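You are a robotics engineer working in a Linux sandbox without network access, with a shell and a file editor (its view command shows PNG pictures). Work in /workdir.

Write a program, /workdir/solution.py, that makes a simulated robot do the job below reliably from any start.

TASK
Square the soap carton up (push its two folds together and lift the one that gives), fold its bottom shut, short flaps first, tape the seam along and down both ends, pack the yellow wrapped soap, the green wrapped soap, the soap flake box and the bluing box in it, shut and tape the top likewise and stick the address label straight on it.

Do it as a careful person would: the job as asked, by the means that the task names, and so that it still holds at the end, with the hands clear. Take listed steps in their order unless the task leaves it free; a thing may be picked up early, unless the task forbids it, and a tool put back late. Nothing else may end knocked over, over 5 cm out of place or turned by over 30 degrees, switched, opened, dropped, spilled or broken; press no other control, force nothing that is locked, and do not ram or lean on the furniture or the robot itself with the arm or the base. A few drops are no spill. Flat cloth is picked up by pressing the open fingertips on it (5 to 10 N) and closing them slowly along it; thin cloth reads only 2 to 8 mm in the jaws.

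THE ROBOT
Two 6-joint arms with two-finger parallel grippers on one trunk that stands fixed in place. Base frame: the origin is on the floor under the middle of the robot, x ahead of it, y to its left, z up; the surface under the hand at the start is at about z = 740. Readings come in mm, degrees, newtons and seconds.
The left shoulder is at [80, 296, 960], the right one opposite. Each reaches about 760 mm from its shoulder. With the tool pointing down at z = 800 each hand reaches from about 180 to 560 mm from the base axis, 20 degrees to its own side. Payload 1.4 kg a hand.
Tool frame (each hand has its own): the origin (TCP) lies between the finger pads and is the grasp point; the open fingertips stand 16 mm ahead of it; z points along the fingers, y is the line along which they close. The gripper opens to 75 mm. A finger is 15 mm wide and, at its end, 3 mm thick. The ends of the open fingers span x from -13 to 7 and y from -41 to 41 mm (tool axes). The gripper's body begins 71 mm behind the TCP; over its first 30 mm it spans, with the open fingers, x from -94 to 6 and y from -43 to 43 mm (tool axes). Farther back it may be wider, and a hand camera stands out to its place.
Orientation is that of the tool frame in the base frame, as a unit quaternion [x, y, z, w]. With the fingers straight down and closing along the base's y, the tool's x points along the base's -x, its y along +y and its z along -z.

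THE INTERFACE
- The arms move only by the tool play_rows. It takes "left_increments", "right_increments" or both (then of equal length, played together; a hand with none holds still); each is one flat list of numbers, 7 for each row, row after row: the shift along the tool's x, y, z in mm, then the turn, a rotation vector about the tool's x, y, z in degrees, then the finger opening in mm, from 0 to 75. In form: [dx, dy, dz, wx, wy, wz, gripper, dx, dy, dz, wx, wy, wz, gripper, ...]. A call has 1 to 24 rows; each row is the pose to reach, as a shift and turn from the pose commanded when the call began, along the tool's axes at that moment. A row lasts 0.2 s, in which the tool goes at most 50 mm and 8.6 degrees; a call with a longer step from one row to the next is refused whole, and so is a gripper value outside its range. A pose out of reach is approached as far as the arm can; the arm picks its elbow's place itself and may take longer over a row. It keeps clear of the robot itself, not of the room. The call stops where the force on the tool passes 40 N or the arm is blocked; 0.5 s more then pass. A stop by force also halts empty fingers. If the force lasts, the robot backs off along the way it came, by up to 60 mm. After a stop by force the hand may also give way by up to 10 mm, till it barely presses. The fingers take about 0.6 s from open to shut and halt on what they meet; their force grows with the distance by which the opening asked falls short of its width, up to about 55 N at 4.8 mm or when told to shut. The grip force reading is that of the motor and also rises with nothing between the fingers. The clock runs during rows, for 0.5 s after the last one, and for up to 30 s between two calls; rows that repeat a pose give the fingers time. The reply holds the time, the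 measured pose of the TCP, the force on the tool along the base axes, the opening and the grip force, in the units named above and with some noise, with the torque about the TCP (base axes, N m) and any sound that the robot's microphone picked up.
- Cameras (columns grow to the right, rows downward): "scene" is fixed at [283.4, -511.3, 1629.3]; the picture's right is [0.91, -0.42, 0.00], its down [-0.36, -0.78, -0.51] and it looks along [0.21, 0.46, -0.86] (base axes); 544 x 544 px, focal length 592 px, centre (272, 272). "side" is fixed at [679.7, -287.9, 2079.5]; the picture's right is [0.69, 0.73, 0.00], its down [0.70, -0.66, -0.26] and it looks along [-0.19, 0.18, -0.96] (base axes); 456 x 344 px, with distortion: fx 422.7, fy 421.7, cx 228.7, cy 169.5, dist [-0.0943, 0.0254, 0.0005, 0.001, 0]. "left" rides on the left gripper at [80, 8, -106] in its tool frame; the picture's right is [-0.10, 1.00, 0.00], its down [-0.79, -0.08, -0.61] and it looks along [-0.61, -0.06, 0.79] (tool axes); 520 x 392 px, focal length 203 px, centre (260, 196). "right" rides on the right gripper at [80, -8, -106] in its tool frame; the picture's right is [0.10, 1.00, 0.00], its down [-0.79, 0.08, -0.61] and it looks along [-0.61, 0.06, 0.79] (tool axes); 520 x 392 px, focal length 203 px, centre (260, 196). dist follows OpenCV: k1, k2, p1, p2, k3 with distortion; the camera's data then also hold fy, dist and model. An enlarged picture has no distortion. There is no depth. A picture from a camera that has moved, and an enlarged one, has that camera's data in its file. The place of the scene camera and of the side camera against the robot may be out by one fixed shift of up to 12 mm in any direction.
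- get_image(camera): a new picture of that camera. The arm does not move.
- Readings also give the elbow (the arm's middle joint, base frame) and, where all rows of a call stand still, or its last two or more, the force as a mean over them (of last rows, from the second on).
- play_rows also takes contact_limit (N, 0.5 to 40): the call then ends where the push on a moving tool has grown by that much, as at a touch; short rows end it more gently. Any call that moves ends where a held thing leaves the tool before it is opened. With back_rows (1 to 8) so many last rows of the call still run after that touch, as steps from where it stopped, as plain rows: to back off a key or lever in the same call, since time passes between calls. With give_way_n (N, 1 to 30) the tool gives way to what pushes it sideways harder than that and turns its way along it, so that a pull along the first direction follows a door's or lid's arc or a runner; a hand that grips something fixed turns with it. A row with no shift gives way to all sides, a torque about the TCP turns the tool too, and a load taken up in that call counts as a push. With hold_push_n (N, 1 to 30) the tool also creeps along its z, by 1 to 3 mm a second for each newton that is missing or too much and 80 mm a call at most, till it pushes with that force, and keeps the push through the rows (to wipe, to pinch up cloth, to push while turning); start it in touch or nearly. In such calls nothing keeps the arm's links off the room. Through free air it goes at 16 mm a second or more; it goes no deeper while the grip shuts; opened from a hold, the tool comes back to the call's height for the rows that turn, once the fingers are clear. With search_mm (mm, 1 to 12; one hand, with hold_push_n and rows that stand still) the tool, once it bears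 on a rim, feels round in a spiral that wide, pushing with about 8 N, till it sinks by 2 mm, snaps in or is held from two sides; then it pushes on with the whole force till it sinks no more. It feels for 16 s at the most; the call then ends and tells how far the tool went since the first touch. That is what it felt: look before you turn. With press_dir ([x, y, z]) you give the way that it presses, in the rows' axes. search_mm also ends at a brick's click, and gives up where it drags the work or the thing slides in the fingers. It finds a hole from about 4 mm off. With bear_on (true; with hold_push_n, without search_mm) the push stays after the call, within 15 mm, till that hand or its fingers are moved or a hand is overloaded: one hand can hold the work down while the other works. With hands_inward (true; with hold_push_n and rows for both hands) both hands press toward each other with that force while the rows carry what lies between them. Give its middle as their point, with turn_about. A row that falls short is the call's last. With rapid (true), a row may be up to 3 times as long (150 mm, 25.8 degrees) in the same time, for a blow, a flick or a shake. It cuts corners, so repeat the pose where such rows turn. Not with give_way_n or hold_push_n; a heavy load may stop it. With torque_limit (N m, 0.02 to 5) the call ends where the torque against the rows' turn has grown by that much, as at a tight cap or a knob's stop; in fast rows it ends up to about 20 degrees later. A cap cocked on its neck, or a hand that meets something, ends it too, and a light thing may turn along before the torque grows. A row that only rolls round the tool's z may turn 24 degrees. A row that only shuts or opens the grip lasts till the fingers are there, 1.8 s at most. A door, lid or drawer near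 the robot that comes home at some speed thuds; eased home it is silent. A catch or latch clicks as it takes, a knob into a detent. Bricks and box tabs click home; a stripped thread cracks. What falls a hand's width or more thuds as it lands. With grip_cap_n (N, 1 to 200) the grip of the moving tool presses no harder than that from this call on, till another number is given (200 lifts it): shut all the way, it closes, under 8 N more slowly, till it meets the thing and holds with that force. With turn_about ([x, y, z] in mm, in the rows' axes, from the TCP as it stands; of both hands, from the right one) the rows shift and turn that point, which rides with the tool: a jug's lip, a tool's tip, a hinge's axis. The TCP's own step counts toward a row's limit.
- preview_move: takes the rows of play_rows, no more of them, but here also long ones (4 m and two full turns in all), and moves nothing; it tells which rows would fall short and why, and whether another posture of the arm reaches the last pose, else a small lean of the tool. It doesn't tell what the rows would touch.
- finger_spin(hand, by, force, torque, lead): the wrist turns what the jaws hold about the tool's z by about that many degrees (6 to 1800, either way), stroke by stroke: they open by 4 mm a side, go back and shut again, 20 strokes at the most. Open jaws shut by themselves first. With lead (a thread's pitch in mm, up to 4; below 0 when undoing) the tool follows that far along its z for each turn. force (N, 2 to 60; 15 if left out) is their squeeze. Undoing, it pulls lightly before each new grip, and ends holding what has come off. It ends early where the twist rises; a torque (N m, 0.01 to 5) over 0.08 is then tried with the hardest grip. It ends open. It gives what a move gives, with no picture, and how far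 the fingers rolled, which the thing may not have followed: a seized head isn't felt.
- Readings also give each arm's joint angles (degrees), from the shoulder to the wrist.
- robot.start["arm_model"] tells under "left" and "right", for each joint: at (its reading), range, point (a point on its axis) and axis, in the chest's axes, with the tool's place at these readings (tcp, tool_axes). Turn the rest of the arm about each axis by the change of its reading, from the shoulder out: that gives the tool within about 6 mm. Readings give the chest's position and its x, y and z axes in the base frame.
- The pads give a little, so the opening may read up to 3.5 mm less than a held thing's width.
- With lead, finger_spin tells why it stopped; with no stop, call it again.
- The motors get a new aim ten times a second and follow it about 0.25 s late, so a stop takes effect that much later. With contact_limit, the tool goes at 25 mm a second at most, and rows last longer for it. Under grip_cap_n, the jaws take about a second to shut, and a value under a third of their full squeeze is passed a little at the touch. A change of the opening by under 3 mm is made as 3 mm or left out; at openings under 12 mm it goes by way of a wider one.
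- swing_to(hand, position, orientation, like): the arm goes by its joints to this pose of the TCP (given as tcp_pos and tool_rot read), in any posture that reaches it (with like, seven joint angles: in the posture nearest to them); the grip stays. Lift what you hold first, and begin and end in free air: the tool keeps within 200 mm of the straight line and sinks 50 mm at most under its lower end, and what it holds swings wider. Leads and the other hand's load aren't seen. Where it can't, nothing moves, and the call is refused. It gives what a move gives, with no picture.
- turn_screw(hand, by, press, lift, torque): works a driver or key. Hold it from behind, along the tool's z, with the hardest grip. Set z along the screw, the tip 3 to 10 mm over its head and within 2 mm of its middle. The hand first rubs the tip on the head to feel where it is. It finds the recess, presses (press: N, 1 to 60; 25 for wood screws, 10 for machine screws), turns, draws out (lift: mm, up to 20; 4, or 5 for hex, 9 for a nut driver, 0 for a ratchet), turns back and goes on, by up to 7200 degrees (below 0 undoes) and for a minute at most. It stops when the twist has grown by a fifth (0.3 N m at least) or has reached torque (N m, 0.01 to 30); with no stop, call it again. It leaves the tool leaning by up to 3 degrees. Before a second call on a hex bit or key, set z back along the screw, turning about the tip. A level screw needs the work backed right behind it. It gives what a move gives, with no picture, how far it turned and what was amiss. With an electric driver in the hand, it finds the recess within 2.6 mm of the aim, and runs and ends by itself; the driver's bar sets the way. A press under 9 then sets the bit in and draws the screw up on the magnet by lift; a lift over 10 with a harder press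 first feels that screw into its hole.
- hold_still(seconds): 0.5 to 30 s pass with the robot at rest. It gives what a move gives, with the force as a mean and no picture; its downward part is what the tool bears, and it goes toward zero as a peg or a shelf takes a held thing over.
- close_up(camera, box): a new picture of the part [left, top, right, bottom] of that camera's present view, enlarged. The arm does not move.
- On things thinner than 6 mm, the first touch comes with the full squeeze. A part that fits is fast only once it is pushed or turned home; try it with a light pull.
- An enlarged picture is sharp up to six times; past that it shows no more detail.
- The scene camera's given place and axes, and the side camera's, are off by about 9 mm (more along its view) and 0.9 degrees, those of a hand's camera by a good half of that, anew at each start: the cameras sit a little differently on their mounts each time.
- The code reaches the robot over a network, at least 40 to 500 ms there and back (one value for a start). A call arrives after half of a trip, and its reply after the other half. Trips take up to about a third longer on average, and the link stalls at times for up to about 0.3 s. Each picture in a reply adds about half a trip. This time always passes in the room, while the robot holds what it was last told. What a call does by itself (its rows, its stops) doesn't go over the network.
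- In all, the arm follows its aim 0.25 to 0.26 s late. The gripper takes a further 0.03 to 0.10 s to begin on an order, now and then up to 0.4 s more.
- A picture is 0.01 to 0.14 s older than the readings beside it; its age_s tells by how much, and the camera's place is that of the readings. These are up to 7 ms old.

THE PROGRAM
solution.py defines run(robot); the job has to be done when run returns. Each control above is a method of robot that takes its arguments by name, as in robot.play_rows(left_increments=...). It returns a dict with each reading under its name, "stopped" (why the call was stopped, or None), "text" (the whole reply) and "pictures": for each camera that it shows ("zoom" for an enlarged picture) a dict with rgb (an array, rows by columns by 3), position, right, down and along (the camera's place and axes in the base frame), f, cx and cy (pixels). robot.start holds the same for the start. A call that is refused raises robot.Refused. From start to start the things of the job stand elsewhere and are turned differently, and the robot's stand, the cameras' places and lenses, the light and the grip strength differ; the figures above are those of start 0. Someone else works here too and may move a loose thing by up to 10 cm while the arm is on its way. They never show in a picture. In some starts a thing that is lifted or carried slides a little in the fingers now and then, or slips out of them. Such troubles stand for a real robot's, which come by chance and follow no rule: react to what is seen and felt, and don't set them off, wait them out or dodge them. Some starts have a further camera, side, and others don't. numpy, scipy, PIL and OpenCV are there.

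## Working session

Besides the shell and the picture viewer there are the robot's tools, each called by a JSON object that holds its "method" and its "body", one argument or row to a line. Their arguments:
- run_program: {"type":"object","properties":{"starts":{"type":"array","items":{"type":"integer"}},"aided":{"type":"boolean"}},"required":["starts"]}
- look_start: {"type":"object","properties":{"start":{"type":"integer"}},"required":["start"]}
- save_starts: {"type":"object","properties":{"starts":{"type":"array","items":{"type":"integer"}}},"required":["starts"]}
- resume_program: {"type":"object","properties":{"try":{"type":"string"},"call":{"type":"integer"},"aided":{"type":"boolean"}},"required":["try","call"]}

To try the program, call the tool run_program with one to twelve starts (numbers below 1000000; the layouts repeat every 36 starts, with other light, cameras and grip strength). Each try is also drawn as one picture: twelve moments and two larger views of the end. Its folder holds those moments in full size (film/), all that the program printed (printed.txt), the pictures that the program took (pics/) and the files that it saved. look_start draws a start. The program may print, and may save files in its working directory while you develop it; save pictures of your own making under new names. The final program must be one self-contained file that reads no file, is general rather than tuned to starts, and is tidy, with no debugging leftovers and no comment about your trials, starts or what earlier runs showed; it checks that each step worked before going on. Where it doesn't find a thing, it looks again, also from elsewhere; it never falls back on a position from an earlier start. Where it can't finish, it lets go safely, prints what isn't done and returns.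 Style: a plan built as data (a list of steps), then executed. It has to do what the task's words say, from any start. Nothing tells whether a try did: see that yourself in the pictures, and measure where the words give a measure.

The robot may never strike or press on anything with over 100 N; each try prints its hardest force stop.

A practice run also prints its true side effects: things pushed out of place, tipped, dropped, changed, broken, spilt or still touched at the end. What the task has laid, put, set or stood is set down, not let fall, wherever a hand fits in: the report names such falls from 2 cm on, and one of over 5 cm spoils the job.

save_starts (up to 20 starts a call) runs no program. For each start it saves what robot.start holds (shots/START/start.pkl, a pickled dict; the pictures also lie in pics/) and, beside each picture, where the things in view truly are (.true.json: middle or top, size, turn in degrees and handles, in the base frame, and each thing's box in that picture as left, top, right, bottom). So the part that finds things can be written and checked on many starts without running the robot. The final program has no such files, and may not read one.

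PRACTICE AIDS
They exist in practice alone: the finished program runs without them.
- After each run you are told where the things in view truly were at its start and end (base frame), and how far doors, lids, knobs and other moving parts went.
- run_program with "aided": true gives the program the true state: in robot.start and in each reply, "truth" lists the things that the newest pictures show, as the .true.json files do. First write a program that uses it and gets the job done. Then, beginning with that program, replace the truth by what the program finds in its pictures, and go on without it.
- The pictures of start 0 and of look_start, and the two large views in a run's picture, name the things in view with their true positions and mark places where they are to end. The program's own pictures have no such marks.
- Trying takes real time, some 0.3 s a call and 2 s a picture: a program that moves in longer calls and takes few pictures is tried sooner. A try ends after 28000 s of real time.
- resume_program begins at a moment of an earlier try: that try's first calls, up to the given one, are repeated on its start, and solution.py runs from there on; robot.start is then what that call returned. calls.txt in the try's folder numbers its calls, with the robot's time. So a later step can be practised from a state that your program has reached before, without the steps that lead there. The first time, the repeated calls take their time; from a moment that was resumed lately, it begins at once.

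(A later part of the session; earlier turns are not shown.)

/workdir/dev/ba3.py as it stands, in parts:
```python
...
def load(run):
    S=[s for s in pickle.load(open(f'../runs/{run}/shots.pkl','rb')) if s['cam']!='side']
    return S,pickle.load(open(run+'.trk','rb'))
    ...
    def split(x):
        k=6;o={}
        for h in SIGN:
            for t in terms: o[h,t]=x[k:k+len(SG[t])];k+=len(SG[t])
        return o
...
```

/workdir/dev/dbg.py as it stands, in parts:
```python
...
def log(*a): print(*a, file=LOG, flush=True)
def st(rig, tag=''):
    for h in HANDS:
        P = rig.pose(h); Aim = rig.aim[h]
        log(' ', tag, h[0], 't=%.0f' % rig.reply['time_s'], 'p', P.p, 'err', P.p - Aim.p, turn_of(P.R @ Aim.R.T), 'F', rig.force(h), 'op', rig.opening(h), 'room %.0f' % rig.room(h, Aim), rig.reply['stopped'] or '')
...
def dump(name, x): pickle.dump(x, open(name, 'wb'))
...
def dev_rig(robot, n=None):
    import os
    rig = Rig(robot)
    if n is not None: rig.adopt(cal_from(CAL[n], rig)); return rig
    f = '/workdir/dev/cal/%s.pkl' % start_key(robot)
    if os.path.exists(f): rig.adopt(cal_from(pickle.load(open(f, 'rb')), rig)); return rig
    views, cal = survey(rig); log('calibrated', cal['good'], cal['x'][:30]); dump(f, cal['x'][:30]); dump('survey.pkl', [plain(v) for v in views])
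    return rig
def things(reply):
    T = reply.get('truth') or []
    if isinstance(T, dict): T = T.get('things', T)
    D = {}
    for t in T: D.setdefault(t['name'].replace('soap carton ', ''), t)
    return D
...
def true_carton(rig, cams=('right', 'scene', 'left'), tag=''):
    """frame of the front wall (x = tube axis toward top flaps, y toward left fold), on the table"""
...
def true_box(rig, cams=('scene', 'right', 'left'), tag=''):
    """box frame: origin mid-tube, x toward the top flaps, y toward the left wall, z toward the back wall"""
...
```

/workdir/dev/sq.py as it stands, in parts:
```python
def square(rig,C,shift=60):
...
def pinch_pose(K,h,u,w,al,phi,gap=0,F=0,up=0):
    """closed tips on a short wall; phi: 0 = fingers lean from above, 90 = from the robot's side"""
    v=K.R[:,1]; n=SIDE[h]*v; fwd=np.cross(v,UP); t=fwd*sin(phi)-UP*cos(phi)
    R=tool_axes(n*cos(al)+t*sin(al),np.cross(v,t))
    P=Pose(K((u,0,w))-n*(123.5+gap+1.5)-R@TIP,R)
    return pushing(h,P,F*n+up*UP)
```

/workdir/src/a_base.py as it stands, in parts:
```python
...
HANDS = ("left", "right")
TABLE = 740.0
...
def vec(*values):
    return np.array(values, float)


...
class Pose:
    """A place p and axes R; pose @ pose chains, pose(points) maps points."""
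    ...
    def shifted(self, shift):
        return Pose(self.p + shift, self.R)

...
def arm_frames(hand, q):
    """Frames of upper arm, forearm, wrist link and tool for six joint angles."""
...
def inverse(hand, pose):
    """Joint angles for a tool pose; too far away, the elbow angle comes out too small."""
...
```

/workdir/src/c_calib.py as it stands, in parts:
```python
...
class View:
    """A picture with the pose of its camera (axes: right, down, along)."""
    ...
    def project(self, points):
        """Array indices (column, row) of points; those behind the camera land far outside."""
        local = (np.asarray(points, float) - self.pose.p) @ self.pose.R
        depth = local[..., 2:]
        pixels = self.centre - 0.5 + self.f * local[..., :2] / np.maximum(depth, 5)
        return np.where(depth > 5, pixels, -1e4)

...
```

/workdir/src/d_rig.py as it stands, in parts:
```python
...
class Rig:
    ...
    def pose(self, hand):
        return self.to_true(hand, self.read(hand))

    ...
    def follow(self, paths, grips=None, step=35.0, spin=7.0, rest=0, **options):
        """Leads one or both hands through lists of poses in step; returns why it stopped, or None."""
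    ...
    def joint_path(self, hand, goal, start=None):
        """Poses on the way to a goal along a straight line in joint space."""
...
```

```bash
cd /workdir && cat src/c_calib.py dev/dbg.py dev/sq.py dev/e14.py dev/e15.py dev/g3.py dev/lib.py
```

```text
# ---------------------------------------------------------------- pictures

class View:
    """A picture with the pose of its camera (axes: right, down, along)."""

    def __init__(self, picture, camera, pose=None):
        self.rgb, self.camera = picture["rgb"], camera
        self.f, self.centre = picture["f"], vec(picture["cx"], picture["cy"])
        axes = np.column_stack([picture[k] for k in ("right", "down", "along")])
        self.told = Pose(picture["position"], Rotation.from_matrix(axes).as_matrix())
        self.pose = pose or self.told
        self.free = np.ones(self.rgb.shape[:2], np.uint8)

    def project(self, points):
        """Array indices (column, row) of points; those behind the camera land far outside."""
        local = (np.asarray(points, float) - self.pose.p) @ self.pose.R
        depth = local[..., 2:]
        pixels = self.centre - 0.5 + self.f * local[..., :2] / np.maximum(depth, 5)
        return np.where(depth > 5, pixels, -1e4)

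    def rays(self, pixels):
        flat = (np.asarray(pixels, float) + 0.5 - self.centre) / self.f
        return np.concatenate([flat, np.ones_like(flat[..., :1])], -1) @ self.pose.R.T

    def on_level(self, pixels, z):
        rays = self.rays(pixels)
        return self.pose.p + rays * (z - self.pose.p[2]) / np.minimum(rays[..., 2:], -1e-3)

    def sample(self, image, points, smooth=cv2.INTER_LINEAR):
        """Values of an image of this view at a two-dimensional array of points."""
        pixels = np.clip(self.project(points), -1e4, 1e4).astype(np.float32)
        return cv2.remap(image, pixels[..., 0], pixels[..., 1], smooth)

    def sees(self, points):
        return self.sample(self.free, points, cv2.INTER_NEAREST) > 0


def level_grid(xs, ys, z):
    x, y = np.meshgrid(xs, ys, indexing="ij")
    return np.stack([x, y, np.full_like(x, z)], -1)


# ---------------------------------------------------------------- self-calibration

FINGERTIPS = np.array([[7, -39.8, 15.7], [7, 39.8, 15.7]])
GRIPPER_OUTLINE = ([[85, 290], [120, 225], [192, 155], [224, 160], [224, 290]],
                   [[296, 290], [296, 160], [328, 155], [400, 225], [445, 290]],
                   [[85, 258], [445, 258], [440, 340], [410, 392], [110, 392], [85, 340]])


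def find_fingertips(views):
    """Pixels of both open fingertips: they are the part that is colourless in every view."""
    colour = np.percentile([v.rgb[140:230].astype(np.float32) @ vec(1.5, 0, -1) for v in views], 70, axis=0)
    colour = cv2.resize(colour.astype(np.float32), None, fx=4, fy=4, interpolation=cv2.INTER_CUBIC)
    tips = []
    for first, last in ((170, 245), (275, 350)):
        part = colour[:, 4 * first:4 * last]
        dark = part < (np.percentile(part[-80:], 15) + np.median(part[:80])) / 2
        labels = cv2.connectedComponents(dark.astype(np.uint8))[1]
        rows, columns = np.nonzero(labels == np.bincount(labels[-1][labels[-1] > 0]).argmax())
        top = rows.min()
        tips.append([first + (columns[rows < top + 10].mean() + 0.5) / 4, 140 + top / 4])
    return np.array(tips) - 0.5


def table_features(view, step=1.5):
    """SIFT features of the view as seen from straight above: pixels, places, descriptors."""
    xs, ys = np.arange(140, 860, step), np.arange(-660, 480, step)
    grid = level_grid(xs, ys, TABLE + 18)
    grey = view.sample(cv2.cvtColor(view.rgb, cv2.COLOR_RGB2GRAY), grid, cv2.INTER_CUBIC)
    sharp = (grid - view.pose.p) @ view.pose.R[:, 2] < 2.8 * view.f
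    usable = cv2.erode((view.sees(grid) & sharp).astype(np.uint8), np.ones((11, 11)))
    sift = cv2.SIFT_create(contrastThreshold=0.008, edgeThreshold=12)
    keys = {k.pt: k for k in sift.detect(grey, usable)}.values()
    keys = sorted(keys, key=lambda k: -k.response)[:1100]
    for key in keys:
        key.angle = 0
    keys, looks = sift.compute(grey, keys)
    if len(keys) < 20:
        return None
    cells = np.array([k.pt for k in keys]) - 0.25
    places = grid[0, 0] + step * np.column_stack([cells[:, 1], cells[:, 0], 0 * cells[:, 0]])
    return view.project(places), places, np.sqrt(looks / (looks.sum(1, keepdims=True) + 1e-6))


def match_features(view_a, a, view_b, b):
    """Index pairs of features that look alike, lie near each other and fit one camera motion."""
    distance = 2 - 2 * a[2] @ b[2].T
    rows = np.arange(len(distance))
    best = distance.argmin(1)
    first, mutual = distance[rows, best], distance.argmin(0)[best] == rows
    distance[rows, best] = 9
    near = np.linalg.norm(a[1] - b[1][best], axis=1) < 140
    rows = rows[mutual & near & (first < 0.7 * distance.min(1)) & (first < 0.28)]
    if len(rows) < 10:
        return []
    flat_a = (a[0][rows] - view_a.centre) / view_a.f
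    flat_b = (b[0][best[rows]] - view_b.centre) / view_b.f
    fits = cv2.findEssentialMat(flat_a, flat_b, np.eye(3), cv2.RANSAC, 0.99, 0.006, 200)[1]
    if fits is None or fits.sum() < 10:
        return []
    return [(i, best[i]) for i in rows[fits[:, 0] > 0]]


def feature_tracks(views):
    """Points seen in several views: for each sighting its view, point and pixel; first guesses."""
    found = [table_features(view) for view in views]
    parent = {}

    def root(key):
        while parent.setdefault(key, key) != key:
            key = parent[key]
        return key

    for i, a in enumerate(found):
        for j, b in enumerate(found[:i]):
            if a and b:
                for m, n in match_features(views[i], a, views[j], b):
                    parent[root((i, m))] = root((j, n))
    groups = {}
    for key in list(parent):
        groups.setdefault(root(key), []).append(key)
    groups = [g for g in groups.values() if len({i for i, _ in g}) == len(g)]
    sightings = [(i, n, *found[i][0][m]) for n, g in enumerate(groups) for i, m in g]
    points = np.array([np.mean([found[i][1][m] for i, m in g], 0) for g in groups])
    table = np.array(sightings)
    return table[:, 0].astype(int), table[:, 1].astype(int), table[:, 2:], points


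def table_points(points, spread):
    """Which of the well-measured points lie in the lowest plane that holds many of them."""
    sure = (spread < 4) & (np.abs(points[:, 2] - TABLE) < 30)
    x, y, z = (points - vec(420, -100, TABLE)).T
    best, most = sure & False, 0
    for slope_x in np.arange(-0.03, 0.031, 0.005):
        for slope_y in np.arange(-0.02, 0.021, 0.004):
            height = z - slope_x * x - slope_y * y
            above = height[sure] - np.arange(-16, 16)[:, None]
            score = np.exp(-(above / 2) ** 2).sum(1) - ((above < -4) & (above > -16)).sum(1)
            if score.max() > most:
                best, most = sure & (np.abs(height - score.argmax() + 16) < 3), score.max()
    return best


def bundle_adjust(views, tracks, pose_of, prior, count):
    """Fits parameters and points to the sightings. pose_of(i) gives the indices of the
    parameters of view i and its pose as a function of them; prior(x) gives further residuals."""
    seen_in, seen, pixels, points = tracks
    x, points = np.zeros(count), points.copy()
    focal = np.array([v.f for v in views])[seen_in, None]
    centre = np.array([v.centre - 0.5 for v in views])[seen_in]
    on_table = np.zeros(len(points), bool)
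    for scale in (20, 20, 8, 8, 4, 2, 2, 1, 1, 0.8, 0.8, 0.7, 0.7, 0.7):
        poses, slopes = [], np.zeros((len(views), 6, count))
        for i in range(len(views)):
            indices, pose_at = pose_of(i)
            poses.append(pose_at(x[indices]))
            for k, nudge in zip(indices, 0.01 * np.eye(len(indices))):
                moved = pose_at(x[indices] + nudge)
                spin = moved.R @ poses[i].R.T
                slopes[i, :, k] = 100 * np.r_[moved.p - poses[i].p, spin[2, 1], spin[0, 2], spin[1, 0]]
        axes = np.array([p.R for p in poses])[seen_in]
        offset = points[seen] - np.array([p.p for p in poses])[seen_in]
        local = np.einsum("nji,nj->ni", axes, offset)
        depth = np.maximum(local[:, 2:], 20)
        miss = centre + focal * local[:, :2] / depth - pixels
        weight = 1 / (1 + (miss ** 2).sum(1, keepdims=True) / scale ** 2) ** 0.75 / max(0.6, scale / 2)
        lens = np.concatenate([np.tile(np.eye(2), (len(miss), 1, 1)), -(local[:, :2] / depth)[..., None]], 2)
        by_point = (weight * focal / depth)[..., None] * lens @ axes.transpose(0, 2, 1)
        by_x = np.concatenate([-by_point, np.cross(by_point, offset[:, None])], 2) @ slopes[seen_in]
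        both = np.concatenate([by_point, by_x, (weight * miss)[..., None]], 2)
        sums = np.zeros((len(points), 3, 4 + count))
        np.add.at(sums, seen, by_point.transpose(0, 2, 1) @ both)
        hold = 1 / np.where(on_table, 3.0, 30.0 if scale > 3 else 200.0) ** 2
        sums[:, :, :3] += 1e-6 * np.eye(3)
        sums[:, 2, 2] += hold
        sums[:, 2, -1] += hold * (points[:, 2] - TABLE - 18 * ~on_table)
        solved = np.linalg.solve(sums[:, :, :3], sums[:, :, 3:])
        rows = both[:, :, 3:].reshape(-1, count + 1)
        normal = rows.T @ rows - sums[:, :, 3:].reshape(-1, count + 1).T @ solved.reshape(-1, count + 1)
        extra = prior(x)
        extra = np.column_stack([100 * (prior(x + d) - extra) for d in 0.01 * np.eye(count)] + [extra])
        normal += extra.T @ extra
        step = -np.linalg.solve(normal[:count, :count], normal[:count, -1])
        x += step
        points -= solved[:, :, :-1] @ step + solved[:, :, -1]
        spread = np.sqrt(np.linalg.inv(sums[:, :, :3])[:, 2, 2])
        if scale == 0.8:
            on_table = table_points(points, spread)
    return x, points, spread, np.linalg.norm(miss, axis=1)


def nudged(pose, change):
    return Pose(pose.p + change[:3], turn(change[3:6]) @ pose.R)


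def calibrate(views, mounts):
    """Joint offsets, camera mounts and the scene camera's pose from views of the table.
    Hand views carry their joint readings as .joints; mounts are the cameras' nominal poses."""
    tips = {h: find_fingertips([v for v in views if v.camera == h]) for h in HANDS}
    lens = {v.camera: v for v in views}
    first = {"left": 0, "right": 12, "scene": 24}
    count = 30 + 6 * len(views)
    spread = np.r_[[1, 1, 1, 3, 3, 3, 3.5, 3.5, 3.5, 0.35, 0.35, 0.35] * 2, [9] * 3, [0.7] * 3,
                   [0.1, 0.04, 0.04, 0.08, 0.15, 0.15] * len(views)]

    def pose_of(i):
        view = views[i]
        start = first[view.camera]
        if view.camera == "scene":
            return np.arange(start, start + 6), lambda x: nudged(view.told, x)
        joints = view.joints + sag(view.joints)
        return (np.r_[start:start + 12, 30 + 6 * i:36 + 6 * i],
                lambda x: forward(view.camera, joints + x[:6] + x[12:]) @ nudged(mounts[view.camera], x[6:12]))

    def tip_misses(hand, x):
        local = nudged(mounts[hand], x[first[hand] + 6:first[hand] + 12]).inv()(FINGERTIPS)
        return (lens[hand].centre - 0.5 + lens[hand].f * local[:, :2] / local[:, 2:] - tips[hand]).ravel()

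    def prior(x):
        return np.concatenate([x / spread] + [tip_misses(h, x) / 0.5 for h in HANDS])

    tracks = feature_tracks(views)
    x, points, depth_spread, miss = bundle_adjust(views, tracks, pose_of, prior, count)
    for i, view in enumerate(views):
        indices, pose_at = pose_of(i)
        view.pose = pose_at(x[indices])
    good = {c: sum(int(np.sum((tracks[0] == i) & (miss < 1))) for i, v in enumerate(views) if v.camera == c)
            for c in first}
    return dict(offsets={h: x[first[h]:first[h] + 6] for h in HANDS},
                mounts={h: nudged(mounts[h], x[first[h] + 6:first[h] + 12]) for h in HANDS},
                scene=x[24:30], good=good, points=points[depth_spread < 3], x=x,
                tips=[tip_misses(h, x) for h in HANDS], miss=np.median(miss))

# ---- dev helpers
import pickle, time
np.set_printoptions(linewidth=200, suppress=True, precision=1)
LOG = open('log.txt', 'w')
REC = []
import atexit; atexit.register(lambda: REC and pickle.dump(REC, open('rec.pkl', 'wb')))
def log(*a): print(*a, file=LOG, flush=True)
def st(rig, tag=''):
    for h in HANDS:
        P = rig.pose(h); Aim = rig.aim[h]
        log(' ', tag, h[0], 't=%.0f' % rig.reply['time_s'], 'p', P.p, 'err', P.p - Aim.p, turn_of(P.R @ Aim.R.T), 'F', rig.force(h), 'op', rig.opening(h), 'room %.0f' % rig.room(h, Aim), rig.reply['stopped'] or '')
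def truth(rig, cam='scene', tag='', quiet=False):
    r = rig.robot.get_image(camera=cam); T = r.get('truth') or []
    if isinstance(T, dict): T = T.get('things', T)
    D = {}
    for t in T: D.setdefault(t['name'].replace('soap carton ', ''), t)
    if not quiet:
        c = D.get('soap carton', {})
        log('TRUTH', tag, c.get('centre'), c.get('yaw'), c.get('tilt'), {''.join(w[0] for w in k.split()) if 'flap' in k else k: t['now'] for k, t in sorted(D.items()) if 'now' in t})
    return D
def zoom(rig, X, size, cam='scene'):
    v = View(rig.robot.start['pictures'][cam], cam) if cam in rig.robot.start.get('pictures', {}) else rig.look(cam)
    u = v.project(X); r = size / 2 * v.f / np.linalg.norm(np.array(X) - v.pose.p); h, w = v.rgb.shape[:2]
    r = min(r, min(h, w) / 2); u = np.clip(u, r, [w - r, h - r])
    return rig.robot.close_up(camera=cam, box=[int(x) for x in (u[0] - r, u[1] - r, u[0] + r, u[1] + r)])
def dump(name, x): pickle.dump(x, open(name, 'wb'))
def plain(v): return dict(rgb=v.rgb, camera=v.camera, f=v.f, centre=v.centre, told=(v.told.p, v.told.R), pose=(v.pose.p, v.pose.R), free=v.free, joints=getattr(v, 'joints', None))
def unplain(d):
    v = View.__new__(View); v.__dict__.update(d); v.told = Pose(*d['told']); v.pose = Pose(*d['pose']); return v
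def cal_from(x, rig):
    x = np.array(x)
    return dict(offsets={'left': x[:6], 'right': x[12:18]}, mounts={'left': nudged(rig.nominal_mounts['left'], x[6:12]), 'right': nudged(rig.nominal_mounts['right'], x[18:24])}, scene=x[24:30])
CAL={0:[-1.4, -0.46, -0.05, -1.85, -2.83, -2.9, -3.0, 1.21, -1.38, -0.13, -0.18, -0.0, 0.72, -0.78, -0.12, -3.34, 0.33, -4.19, 6.71, -1.41, -2.65, 0.43, -0.16, 0.05, -1.81, -10.08, 18.84, 0.26, 0.29, 0.59],
9:[0.38, -0.94, 0.37, -1.96, 1.23, 0.87, 6.01, 0.67, -4.61, -0.06, -0.37, -0.25, 0.19, -0.71, 0.02, -1.29, 1.16, -0.73, -0.11, 5.57, -6.93, 0.11, 0.2, 0.24, 10.43, -8.74, 1.06, -0.35, -0.16, 0.19]}
def start_key(robot): return '%d_%d_%d' % tuple(np.round(10 * np.array(robot.start['pictures']['scene']['position']))) + '_%d' % round(10*robot.start['pictures']['scene']['f'])
def dev_rig(robot, n=None):
    import os
    rig = Rig(robot)
    if n is not None: rig.adopt(cal_from(CAL[n], rig)); return rig
    f = '/workdir/dev/cal/%s.pkl' % start_key(robot)
    if os.path.exists(f): rig.adopt(cal_from(pickle.load(open(f, 'rb')), rig)); return rig
    views, cal = survey(rig); log('calibrated', cal['good'], cal['x'][:30]); dump(f, cal['x'][:30]); dump('survey.pkl', [plain(v) for v in views])
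    return rig
def things(reply):
    T = reply.get('truth') or []
    if isinstance(T, dict): T = T.get('things', T)
    D = {}
    for t in T: D.setdefault(t['name'].replace('soap carton ', ''), t)
    return D
def wall_angle(D):
    a = [t['now'] if 'back' not in k else 180 - t['now'] for k, t in D.items() if k.endswith('wall')]
    return a[0] if a else None
def true_carton(rig, cams=('right', 'scene', 'left'), tag=''):
    """frame of the front wall (x = tube axis toward top flaps, y toward left fold), on the table"""
    for cam in cams:
        D = truth(rig, cam, quiet=True)
        if 'soap carton' in D:
            c = D['soap carton']; a = wall_angle(D)
            log('  CARTON', tag, c['centre'], c['yaw'], c['tilt'], 'walls', a, {''.join(w[0] for w in k.split()): t['now'] for k, t in sorted(D.items()) if 'flap' in k and abs(t['now']) > 1})
            return Pose((*c['centre'][:2], 740), rz(c['yaw'] + 90)), a, D
    log('  CARTON not seen', tag, wall_angle(D)); return None, wall_angle(D), D
def true_box(rig, cams=('scene', 'right', 'left'), tag=''):
    """box frame: origin mid-tube, x toward the top flaps, y toward the left wall, z toward the back wall"""
    D = {}
    for cam in cams:
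        for k, t in truth(rig, cam, quiet=True).items(): D.setdefault(k, t)
        K = box_of(D)
        if K is not None: break
    if K is None: log('  BOX not seen', tag); return None, D
    a = wall_angle(D)
    log('  BOX', tag, K.p, 'top', np.round(K.R[:, 0] * 100), 'left', np.round(K.R[:, 1] * 100), 'walls', a, {''.join(w[0] for w in k.split()): t['now'] for k, t in sorted(D.items()) if 'flap' in k and abs(t['now']) > 1})
    return K, D
def box_of(D):
    us = [-np.array(t['axis']) for k, t in D.items() if k.endswith('wall')]
    sg = {'front bottom flap': 1, 'front top flap': -1, 'back bottom flap': -1, 'back top flap': 1}
    vs = [s * np.array(D[k]['axis']) for k, s in sg.items() if k in D]
    if not us or not vs: return None
    u = unit(np.mean(us, 0)); v = unit(np.mean(vs, 0)); v = unit(v - u * (u @ v)); R = np.column_stack([u, v, np.cross(u, v)])
    a = wall_angle(D); d = R @ vec(0, -cos(a), sin(a)); n = R @ vec(0, sin(a), cos(a)); w = R[:, 2]
    offs = {'soap carton': -85 * d - 1.75 * w, 'back wall': 85 * d + 1.75 * w, 'left wall': 120 * v + 1.75 * n, 'right wall': -120 * v - 1.75 * n}
    return Pose(np.mean([np.array(D[k]['centre']) - o for k, o in offs.items() if k in D], 0), R)
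def best_of(options, score):
    s = [score(o) for o in options]; i = int(np.argmax(s)); log('  best', options[i], round(s[i], 1)); return options[i]
def square(rig,C,shift=60):
    PF=vec(0,7.7,3); NF=vec(0,cos(20),sin(20)); spin={'left':0,'right':0}
    def at(h,v,z,lean,point):
        R=C.R@rx(lean)@DOWN; R=R@turn(spin[h]*NF*vec(1,SIDE[h],1))
        return Pose(C((0,v,z))-R@point,R)
    L=lambda v,z,lean,F=(0,0,0): pushing('left',at('left',v,z,lean,TIP),C.R@vec(*F))
    R=lambda v,z,lean,F=(0,0,0): pushing('right',at('right',v,z,lean,PF),C.R@vec(*F),PF)
    ll,rl,h=-32,0,36
    rig.follow({'left':rig.joint_path('left',L(135,120,ll))+[L(135,8,ll)],'right':rig.joint_path('right',R(-308,120,rl))+[R(-308,20,rl)]},{'left':0,'right':0})
    rig.follow({'left':[L(128,2,ll),L(122,0,ll,(0,-6,-8)),L(122,0,ll,(0,-7,-12)),L(122,0,ll,(0,-7,-12))],'right':[R(-297,13,rl,(0,0,-2)),R(-290,13,rl,(0,4,-1)),R(-290,13,rl,(0,7,0)),R(-288,h,rl,(0,8,2))]},step=8)
    F=22
    rig.follow({'left':[L(122,0,ll,(0,-F*.9,-12))],'right':[R(-286,h,rl,(0,F,0))]},step=10,spin=3,rest=1)
    def corner(b,th,push,along=0):
        spin['right']=np.interp(th,(20,70),(0,S))
        return R(b-170*cos(th)-3*sin(th),7.5+170*sin(th),np.interp(th,(35,65,90,135),(0,-25,-28,-36)),(0,push*cos(th)+along*sin(th),-push*sin(th)+along*cos(th)))
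    def sc(s):
        nonlocal S; S=s
        return min(15,min(rig.room('right',corner(-114-shift,t,0)) for t in (70,90,110,135)))-abs(s)/20
    S=0; S=best_of(range(-60,61,10),sc)
    lp,rp=[],[]
    for th in range(15,91,5):
        f=np.interp(th,(10,25,45,90),(20,13,6,3)); d=np.interp(th,(55,90),(0,shift))
        lp.append(L(124-d+np.interp(th,(45,55),(0,5)),np.interp(th,(45,55),(0,11)),ll,(0,-f*cos(th)-1.5,np.interp(th,(40,50),(-6,0))))); rp.append(corner(-114-d,th,f,1.3))
    rig.follow({'left':lp,'right':rp+[corner(-114-shift,90,6,1.3)]},step=14,spin=4); st(rig,'90')
    rig.go('left',L(140-shift,15,ll),L(180,120,ll),L(300,160,-10))
    rig.go('right',*[corner(-114-shift,t,5,1.3) for t in np.linspace(95,137,8)],step=14); st(rig,'top')
    rig.reply=rig.robot.hold_still(seconds=7)
    rig.go('right',*[corner(-114-shift,t,3,0) for t in np.linspace(137,88,8)],corner(-114-shift,88,0).shifted((0,-15,25)),step=20)
    rig.go('right',Pose(C((0,-260-shift,200)),DOWN))
def pinch_pose(K,h,u,w,al,phi,gap=0,F=0,up=0):
    """closed tips on a short wall; phi: 0 = fingers lean from above, 90 = from the robot's side"""
    v=K.R[:,1]; n=SIDE[h]*v; fwd=np.cross(v,UP); t=fwd*sin(phi)-UP*cos(phi)
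    R=tool_axes(n*cos(al)+t*sin(al),np.cross(v,t))
    P=Pose(K((u,0,w))-n*(123.5+gap+1.5)-R@TIP,R)
    return pushing(h,P,F*n+up*UP)
def run(robot):
    rig=dev_rig(robot)
    C,a,D=true_carton(rig,('scene','right'))
    square(rig,C,40)
    K,D=true_box(rig,tag='squared')
    P=lambda dz=0,**k: {h:[pinch_pose(K,h,-36,0,50,50,**k).shifted((0,0,dz))] for h in HANDS}
    rig.follow({h:rig.joint_path(h,p[0]) for h,p in P(60,gap=50).items()})
    rig.follow(P(gap=12),rest=1); st(rig,'near')
    rig.follow(P(F=4),step=8,rest=1); st(rig,'pinch'); true_box(rig)
    for dz in (30,60,100):
        rig.follow(P(dz,F=4,up=.6),step=10,rest=2); st(rig,f'up{dz}'); true_box(rig)
    rig.follow(P(100,F=2.5,up=.6),step=10,rest=5); st(rig,'light'); true_box(rig)
def run(robot):
    rig=dev_rig(robot); V=[]
    S=rig.look('scene')
    X=vec(470,-150,940); ray=unit(X-S.pose.p)
    for name,ax in (('x',0),('y',1)):
        opts=[]
        for a in range(0,360,10):
            for sg in (1,-1):
                e=unit(np.cross(ray,UP)); z=turn(a*ray)@e
                R=tool_axes(z,sg*ray if ax==0 else np.cross(sg*ray,z)); P=Pose(X-R@vec(-20,0,-50),R)
                opts.append((rig.room('left',P),P))
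        r,P=max(opts,key=lambda o:o[0]); log(name,r)
        for g in (75,0):
            rig.go('left',*rig.joint_path('left',P),grip=g,rest=4)
            u=S.project(X); k=175*S.f/np.linalg.norm(X-S.pose.p)
            v=rig.look('scene',(u[0]-k,u[1]-k,u[0]+k,u[1]+k)); T=rig.pose('left'); V.append((plain(v),T.p,T.R,ax))
    dump('v.pkl',V)
exec(open('/workdir/dev/lib.py').read())
V=pickle.load(open(sorted(glob.glob('runs/*/v.pkl'))[-1],'rb')); ims=[]
for d,p,R,ax in V:
    v=unplain(d); T=Pose(p,R); s=0.5
    a=np.arange(-130,130,s); z=np.arange(-220,30,s); A,Z=np.meshgrid(a,z)
    G=np.stack([A*0-15,A,Z],-1) if ax==0 else np.stack([A,A*0,Z],-1)
    im=v.sample(v.rgb,T(G),cv2.INTER_CUBIC); im=(255*(im/255)**.55).astype(np.uint8)
    for k in range(-120,130,20):
        cv2.line(im,(int((k+130)/s),0),(int((k+130)/s),len(z)),(0,255,0) if k==0 else (0,160,255),1); cv2.putText(im,str(k),(int((k+130)/s)+1,10),0,.35,(255,255,0))
    for k in range(-200,30,20):
        cv2.line(im,(0,int((k+220)/s)),(len(a),int((k+220)/s)),(0,255,0) if k==0 else (0,160,255),1); cv2.putText(im,str(k),(0,int((k+220)/s)-2),0,.35,(255,255,0))
    ims.append(im)
save(cv2.resize(grid_of(ims,2),None,fx=1.3,fy=1.3))
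import glob, os
os.chdir('/workdir/dev')
for f in sorted(glob.glob('/workdir/src/[a-y]_*.py')) + ['/workdir/dev/dbg.py']:
    exec(compile(open(f).read(), f, 'exec'))
os.chdir('/workdir')
def log(*a): print(*a)
def save(img, name='t'): cv2.imwrite(f'/workdir/dev/{name}.png', img[..., ::-1])
def grid_of(ims, cols):
    h = max(i.shape[0] for i in ims); w = max(i.shape[1] for i in ims)
    ims = [np.pad(i, ((0, h - i.shape[0]), (0, w - i.shape[1]), (0, 0))) for i in ims]
    ims += [np.zeros_like(ims[0])] * (-len(ims) % cols)
    return np.vstack([np.hstack(ims[i:i + cols]) for i in range(0, len(ims), cols)])
```

```bash
cd /workdir && sed -i 's/^    S=rig.look(.scene.)$/    rig.go("right",*rig.joint_path("right",Pose((300,-480,980),rz(-30)@DOWN))); S=rig.look("scene")/' dev/e15.py && cat dev/e15.py | head -5 && ./mk dev/e15.py
```

```text
def run(robot):
    rig=dev_rig(robot); V=[]
    rig.go("right",*rig.joint_path("right",Pose((300,-480,980),rz(-30)@DOWN))); S=rig.look("scene")
    X=vec(470,-150,940); ray=unit(X-S.pose.p)
    for name,ax in (('x',0),('y',1)):
15:21:07
```

{"method": "run_program", "body": {
  "starts": [0],
  "aided": true
}}

```text
start 0: the program ran to its end; ended at 25 s after 11 calls; force stops 0; side effects: none; picture: runs/028_start0/film.png
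truly, at the start (base frame, mm): soap carton middle [400.0, -65.0, 742.0], turned -90.0 degrees; wrapped soap middle [345.0, 318.0, 759.0], turned -5.0 degrees; soap carton inside top [355.0, -65.0, 828.0], turned -90.0 degrees; wrapped soap middle [252.0, 228.0, 759.0], turned -19.0 degrees; soap flake box middle [425.0, 140.0, 759.0], turned 0.0 degrees; bluing box middle [449.0, 272.0, 756.0], turned -96.0 degrees; address label middle [545.0, 195.0, 815.0], turned -90.0 degrees; soap carton left bottom flap middle [310.0, -30.0, 749.0], turned to 0.0 degrees (shut 90.0, open 0.0); soap carton front bottom flap middle [306.0, -65.0, 742.0], turned to 0.0 degrees (shut 90.0, open 0.0); soap carton left wall middle [400.0, -30.0, 749.0], turned to 2.0 degrees (shut 90.0, open 0.0); soap carton left top flap middle [490.0, -30.0, 749.0], turned to 0.0 degrees (shut 90.0, open 0.0); soap carton back bottom flap middle [306.0, -235.0, 752.0], turned to 0.0 degrees (shut 90.0, open 0.0); soap carton front top flap middle [494.0, -65.0, 742.0], turned to 0.0 degrees (shut 90.0, open 0.0); soap carton back wall middle [400.0, -235.0, 752.0], turned to 178.0 degrees (shut 90.0, open 0.0); soap carton right bottom flap middle [310.0, -270.0, 745.0], turned to -0.0 degrees (shut 90.0, open 0.0); label feeder middle [571.0, 195.0, 777.0], turned -90.0 degrees
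truly, at the end (base frame, mm): soap carton middle [400.0, -65.0, 742.0], turned -90.0 degrees; wrapped soap middle [345.0, 318.0, 759.0], turned -5.0 degrees; soap carton inside top [355.0, -65.0, 828.0], turned -90.0 degrees; wrapped soap middle [252.0, 228.0, 759.0], turned -19.0 degrees; soap flake box middle [425.0, 140.0, 759.0], turned 0.0 degrees; bluing box middle [449.0, 272.0, 756.0], turned -96.0 degrees; address label middle [545.0, 195.0, 815.0], turned -90.0 degrees; soap carton back top flap middle [494.0, -235.0, 752.0], turned to 0.0 degrees (shut 90.0, open 0.0); soap carton back wall middle [400.0, -235.0, 752.0], turned to 178.0 degrees (shut 90.0, open 0.0); soap carton right wall middle [400.0, -270.0, 745.0], turned to 2.0 degrees (shut 90.0, open 0.0); soap carton front top flap middle [494.0, -65.0, 742.0], turned to 0.0 degrees (shut 90.0, open 0.0); soap carton back bottom flap middle [306.0, -235.0, 752.0], turned to 0.0 degrees (shut 90.0, open 0.0); soap carton left top flap middle [490.0, -30.0, 749.0], turned to 0.0 degrees (shut 90.0, open 0.0); soap carton right bottom flap middle [310.0, -270.0, 745.0], turned to -0.0 degrees (shut 90.0, open 0.0); soap carton left wall middle [400.0, -30.0, 749.0], turned to 2.0 degrees (shut 90.0, open 0.0); red tape gun middle [409.0, -486.0, 769.0], turned 10.0 degrees
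truly, parts that move: soap carton left bottom flap turns from 90 (shut) to 0 (open) degrees: 0 at the start, 0 to 0 on the way, 0 at the end; soap carton front bottom flap turns from 90 (shut) to 0 (open) degrees: 0 at the start, 0 to 0 on the way, 0 at the end; soap carton left wall turns from 90 (shut) to 0 (open) degrees: 2 at the start, 2 to 2 on the way, 2 at the end; soap carton left top flap turns from 90 (shut) to 0 (open) degrees: 0 at the start, 0 to 0 on the way, 0 at the end; soap carton back bottom flap turns from 90 (shut) to 0 (open) degrees: 0 at the start, 0 to 0 on the way, 0 at the end; soap carton front top flap turns from 90 (shut) to 0 (open) degrees: 0 at the start, 0 to 0 on the way, 0 at the end; soap carton back wall turns from 90 (shut) to 0 (open) degrees: 178 at the start, 178 to 178 on the way, 178 at the end; soap carton right bottom flap turns from 90 (shut) to 0 (open) degrees: -0 at the start, -0 to -0 on the way, -0 at the end
```

View /workdir/start0/pics/000_scene.png

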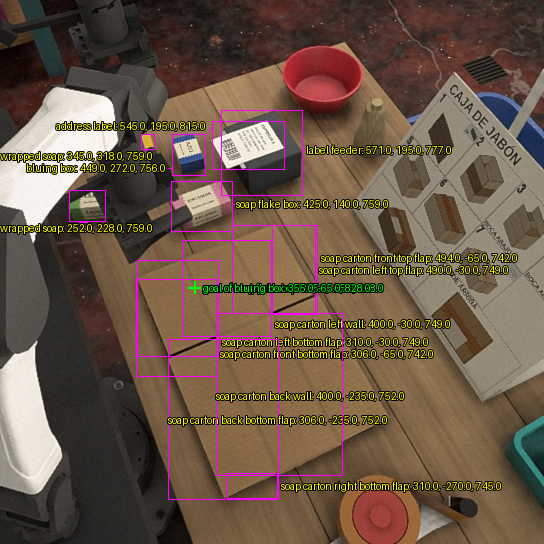

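```bash
cd /workdir && python3 dev/g3.py
```

```text
(no output)
```

View /workdir/dev/t.png

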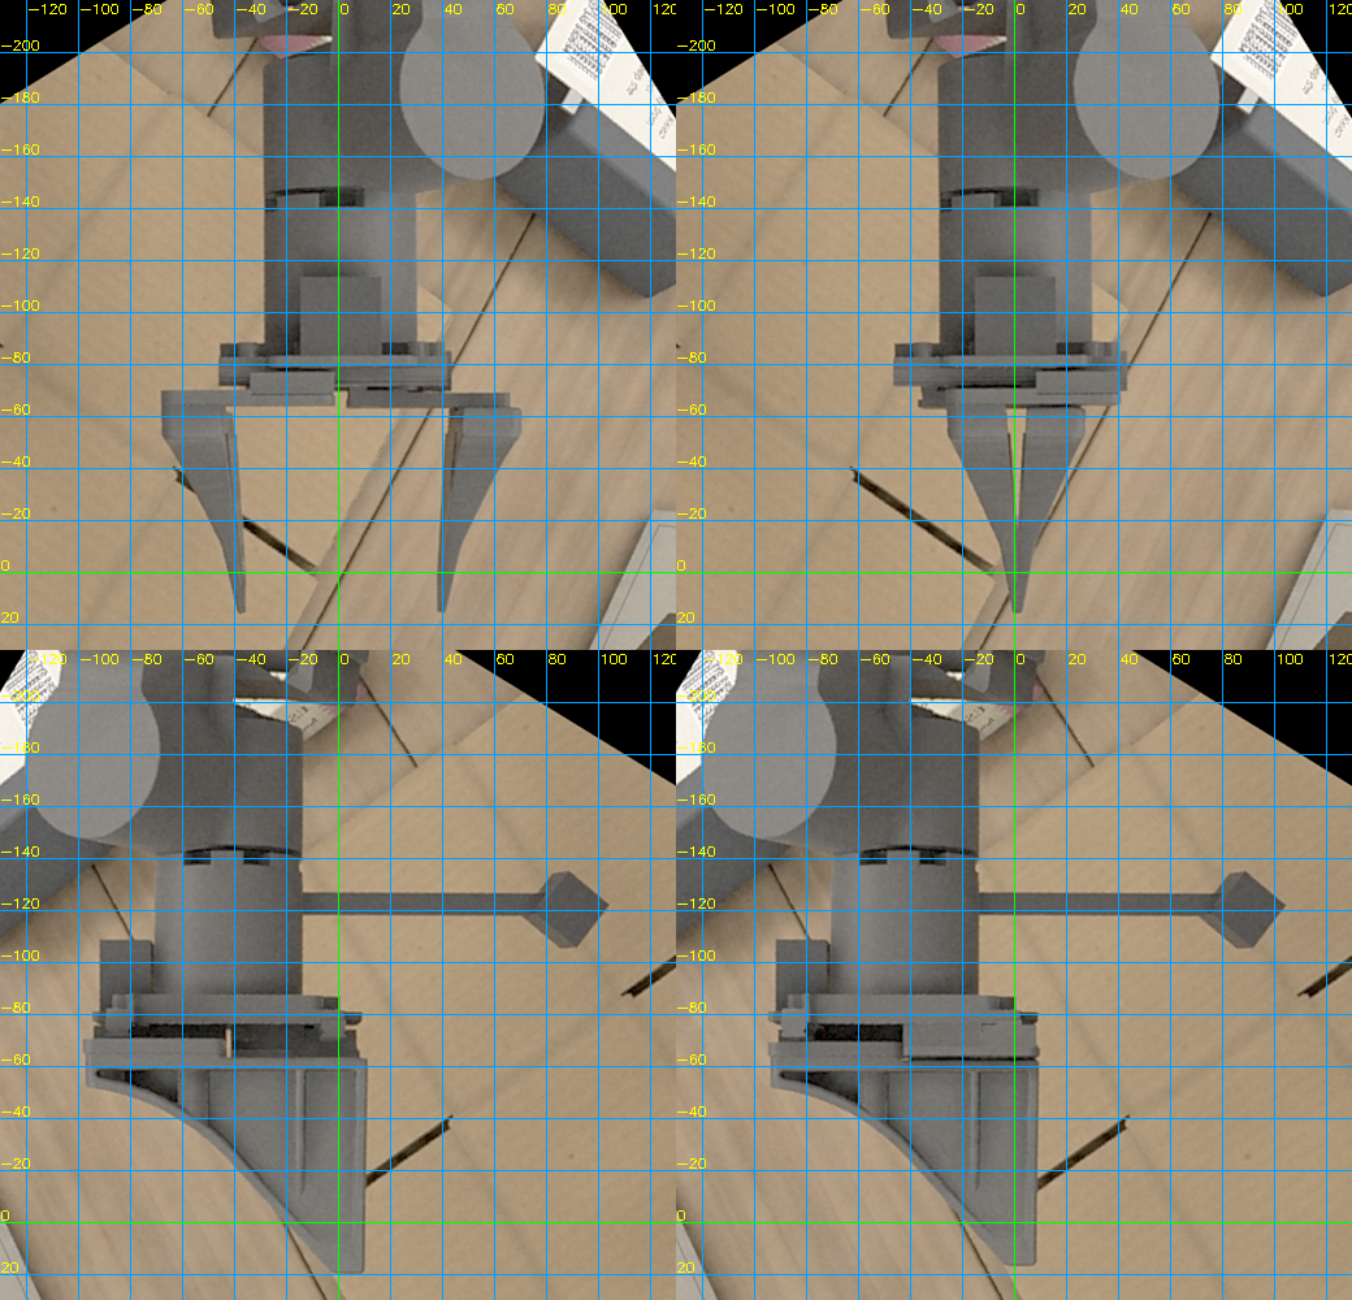

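```bash
cd /workdir
cat > src/b_shape.py <<'E'

# ---------------------------------------------------------------- shapes and clearance

class Block:
    """A block: the pose of its middle and its size along that pose's axes."""

    def __init__(self, pose, size):
        self.pose, self.size = pose, np.array(size, float)

    def distance(self, points):
        excess = np.abs((points - self.pose.p) @ self.pose.R) - self.size / 2
        return np.linalg.norm(np.maximum(excess, 0), axis=-1) + np.minimum(excess.max(-1), 0)

    def corners(self):
        return self.pose(self.size / 2 * np.array([(x, y, z) for x in (-1, 1) for y in (-1, 1) for z in (-1, 1)]))


FINGER_BALLS = np.array([[4, 0, 12, 4], [-4, 0, 11, 4], [2, 0, -3, 6], [-10, 0, -3, 6], [-21, 0, -6, 5],
                         [-2, 4, -24, 10], [-20, 4, -24, 9], [-36, 3, -27, 7], [-5, 11, -47, 13],
                         [-30, 11, -47, 13], [-55, 12, -51, 11], [-82, 15, -61, 11]], float)
BODY_BALLS = np.array([[x, y, -75, 14] for x in (-80, -55, -30, -5) for y in (-30, 0, 30)]
                      + [[-44, 0, z, 31] for z in (-105, -135, -170)]
                      + [[-80, 0, -100, 15], [88, 0, -121, 20], [55, 0, -122, 8], [20, 0, -122, 8]], float)
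TIP_BALLS = 10


def hand_balls(hand, pose, opening=0.0):
    """Balls (centre, radius) that cover fingers, gripper, camera and forearm; the fingertips come first."""
    finger = FINGER_BALLS + (0, opening / 2, 0, 0)
    balls = np.vstack([np.stack([finger, finger * (1, -1, 1, 1)], 1).reshape(-1, 4), BODY_BALLS])
    _, fore, wrist, _ = arm_frames(hand, inverse(hand, pose))
    arm = np.vstack([wrist([[0, 0, 0], [0, 0, 40], [-40, 0, 74], [0, 0, 74]]),
                     fore([[-60, 0, z] for z in (60, 110, 160, 205)] + [[0, 0, 0]])])
    return np.vstack([np.column_stack([pose(balls[:, :3]), balls[:, 3]]), np.column_stack([arm, np.full(9, 36)])])


def clearance(balls, blocks):
    return min([(block.distance(balls[:, :3]) - balls[:, 3]).min() for block in blocks], default=999.0)


def balls_apart(a, b):
    return (np.linalg.norm(a[:, None, :3] - b[None, :, :3], axis=2) - a[:, 3:] - b[:, 3]).min()


TRUNK = Block(Pose((0, 0, 900)), (250, 300, 700))
TABLE_TOP = Block(Pose((600, 0, TABLE - 50)), (800, 2000, 100))
E
cat >> dev/dbg.py <<'E'
import os, glob, io
class _P(pickle.Pickler):
    def persistent_id(self, o):
        if isinstance(o, type) and globals().get(o.__name__) is o and o.__name__ not in ('Rotation',): return ('c', o.__name__)
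        if o is getattr(self, 'robot', 0): return ('r',)
class _U(pickle.Unpickler):
    def persistent_load(self, pid): return globals()[pid[1]] if pid[0] == 'c' else self.robot
def pdump(name, x, robot=0):
    with open(name, 'wb') as f:
        p = _P(f, 2); p.robot = robot; p.dump(x)
def pload(name, robot=None):
    u = _U(open(name, 'rb')); u.robot = robot; return u.load()
def checkpoint(job, name):
    rig = job.rig; rig.reply = rig.robot.hold_still(seconds=0.5); r = rig.reply
    key = '%.2f_%d_%d' % (r['time_s'], r['left_tcp_pos'][0], r['right_tcp_pos'][0])
    pdump('/workdir/dev/ck/%s.pkl' % key, (name, job), rig.robot); log('CHECKPOINT', name, 't=%.2f' % r['time_s'])
def restore(robot):
    r = robot.start
    if r['time_s'] < 1: return None, None
    def far(f):
        t, a, b = map(float, os.path.basename(f)[:-4].split('_'))
        return 5 * abs(t - r['time_s']) + abs(a - r['left_tcp_pos'][0]) + abs(b - r['right_tcp_pos'][0])
    f = min(glob.glob('/workdir/dev/ck/*.pkl'), key=far); name, job = pload(f, robot); log('RESTORED', name, f, round(far(f), 1))
    job.rig.reply = r
    return name, job
class DevJob: pass
def dev_run(robot, steps):
    name, job = restore(robot)
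    if job is None: job = DevJob(); job.rig = dev_rig(robot); job.scene = View(robot.start['pictures']['scene'], 'scene'); job.D0 = things(robot.start)
    names = [s.__name__ for s in steps]
    for s in steps[names.index(name) + 1 if name else 0:]:
        log('---', s.__name__); s(job); checkpoint(job, s.__name__)
def shot(job, X, size=420):
    v = job.scene; u = v.project(X); r = min(272, size / 2 * v.f / np.linalg.norm(np.array(X) - v.pose.p)); u = np.clip(u, r, 544 - r)
    return job.rig.robot.close_up(camera='scene', box=[int(x) for x in (u[0] - r, u[1] - r, u[0] + r, u[1] + r)])
E
mkdir -p dev/ck; cat runs/026_start0/calls.txt | head -30; cat runs/026_start0/log.txt
```

```text
1 0.3 s get_image
2 6.2 s play_rows
3 7.5 s play_rows
4 10.9 s play_rows
5 13.3 s play_rows
6 19.6 s play_rows
7 20.7 s play_rows
8 23.4 s play_rows
9 27.2 s play_rows
10 35.1 s hold_still
11 38.2 s play_rows
12 40.3 s play_rows
13 40.6 s get_image
14 45.5 s play_rows
15 47.1 s play_rows
16 49.0 s play_rows
17 49.4 s get_image
18 51.7 s play_rows
19 52.1 s get_image
20 54.1 s play_rows
21 54.5 s get_image
22 56.9 s play_rows
23 57.2 s get_image
24 59.5 s play_rows
25 59.8 s get_image
  CARTON  [400.0, -65.0, 742.0] -90.0 0 walls 2.0 {}
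  best -30 13.5
  90 l t=21 p [395.7  36.3 758.8] err [-5.1 10.7 -8.4] [2.9 1.2 0.7] F [-2.3  3.6 -0.6] op 0.0 room 58 
  90 r t=21 p [ 394.7 -227.7  918.7] err [ 4.4 -9.  12.6] [-2.6 -2.4 -0.8] F [ 0.  -2.2  6.4] op 0.0 room 42 
  top l t=27 p [398.9 236.6 912.6] err [-1.1 -1.  -2.1] [ 0.1  0.3 -0.3] F [-0.3 -0.5 -1.2] op 0.0 room 19 
  top r t=27 p [ 394.2 -114.5  864.1] err [ 2.6 -1.6  5.2] [-0.2 -0.9  0.1] F [-3.3 -5.5  0.7] op 0.0 room 25 
  BOX squared [398.  -91.6 828.6] top [100.   0.   0.] left [  0. 100.   0.] walls 86.1 {}
  near l t=47 p [350.   56.3 833.7] err [-3.2  1.2 -2.3] [0.3 0.5 0.3] F [-1.5  1.2  2.5] op 0.0 room 15 
  near r t=47 p [ 352.7 -237.7  834.9] err [-0.5  0.6 -1.1] [0.3 0.3 0.1] F [-0.1 -0.9  2.2] op 0.0 room 11 
  pinch l t=49 p [352.9  39.9 842.6] err [ 2.1 12.1 -6. ] [1.6 0.6 1.7] F [-2.8  6.4  1.9] op 0.0 room 17 
  pinch r t=49 p [ 349.8 -226.   834.1] err [  4.8 -12.1  -5.1] [-2.3 -0.2 -2.9] F [ 1.7 -7.3 -1.4] op 0.0 room 10 
  BOX  [400.  -92.2 828.5] top [100.   1.   0.] left [ -1. 100.   0.] walls 85.5 {}
  up30 l t=52 p [351.   40.8 866.9] err [ -1.8  14.8 -15.7] [3.2 2.1 2.3] F [-0.3  4.4 -3.7] op 0.0 room 19 
  up30 r t=52 p [ 353.8 -224.6  867.8] err [  7.2 -11.2  -3.5] [-2.7 -0.8 -2.8] F [-1.6 -4.2 -3. ] op 0.0 room 12 
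  BOX  [400.  -90.2 850. ] top [ 99.   3. -13.] left [ -4. 100.  -4.] walls 84.0 {}
  up60 l t=54 p [351.6  40.9 895.2] err [ -1.2  14.9 -17.5] [3.5 2.2 2.4] F [-0.2  5.1 -3.6] op 0.0 room 22 
  up60 r t=54 p [ 353.6 -224.8  897.9] err [  7.  -11.3  -3.3] [-2.7 -0.8 -2.8] F [-0.1 -4.1 -3.7] op 0.0 room 16 
  BOX  [397.5 -91.  870. ] top [ 96.   1. -29.] left [ -3. 100.  -5.] walls 83.9 {}
  up100 l t=57 p [352.   41.  934.7] err [ -0.8  14.9 -17.9] [3.5 2.3 2.3] F [-0.   4.9 -3.3] op 0.0 room 27 
  up100 r t=57 p [ 353.7 -224.5  937.3] err [  7.  -11.   -3.9] [-2.7 -0.5 -2.8] F [ 0.  -3.6 -3.5] op 0.0 room 22 
  BOX  [390.5 -92.2 895.8] top [ 82.   0. -57.] left [ -3. 100.  -5.] walls 83.9 {}
  light l t=60 p [352.9  41.7 936.1] err [ -1.   10.  -11.7] [2.5 1.5 1.4] F [ 0.8  0.9 -1.4] op 0.0 room 26 
  light r t=60 p [ 354.7 -225.6  937.9] err [ 4.9 -7.6 -2.1] [-1.9 -0.5 -1.9] F [-1.5  0.2 -1.4] op 0.0 room 22 
  BOX  [390.5 -92.  896.2] top [ 81.   0. -58.] left [ -3. 100.  -4.] walls 83.9 {}
```

```bash
cd /workdir && cat > dev/e16.py <<'E'
def s_square(job):
    rig=job.rig; C,a,D=true_carton(rig,('scene','right')); square(rig,C,40)
def s_flip1(job):
    rig=job.rig; K,D=true_box(rig,tag='squared')
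    P=lambda dz=0,dx=0,**k: {h:[pinch_pose(K,h,-36,-15,50,50,**k).shifted(vec(0,0,dz)+K.R[:,0]*dx)] for h in HANDS}
    rig.follow({h:rig.joint_path(h,p[0]) for h,p in P(60,gap=50).items()})
    rig.follow(P(gap=12),rest=1)
    rig.follow(P(F=4),step=8,rest=1); st(rig,'pinch')
    for dz,dx in ((60,10),(100,30),(120,45),(135,60),(150,60)):
        rig.follow(P(dz,dx,F=3.5,up=.6),step=10,rest=3); true_box(rig,tag=dz)
    st(rig,'top'); shot(job,K.p+vec(0,0,100))
    for dz,dx in ((120,60),(110,60),(100,60),(95,60)):
        rig.follow(P(dz,dx,F=3.5,up=.3),step=10,rest=1); true_box(rig,tag=dz)
    rig.follow(P(dz,dx,gap=25),step=10,rest=1); true_box(rig,tag='free'); shot(job,K.p+vec(0,0,100))
def run(robot): dev_run(robot,[s_square,s_flip1])
E
./mk dev/sq.py dev/e16.py
```

```text
15:24:12
```

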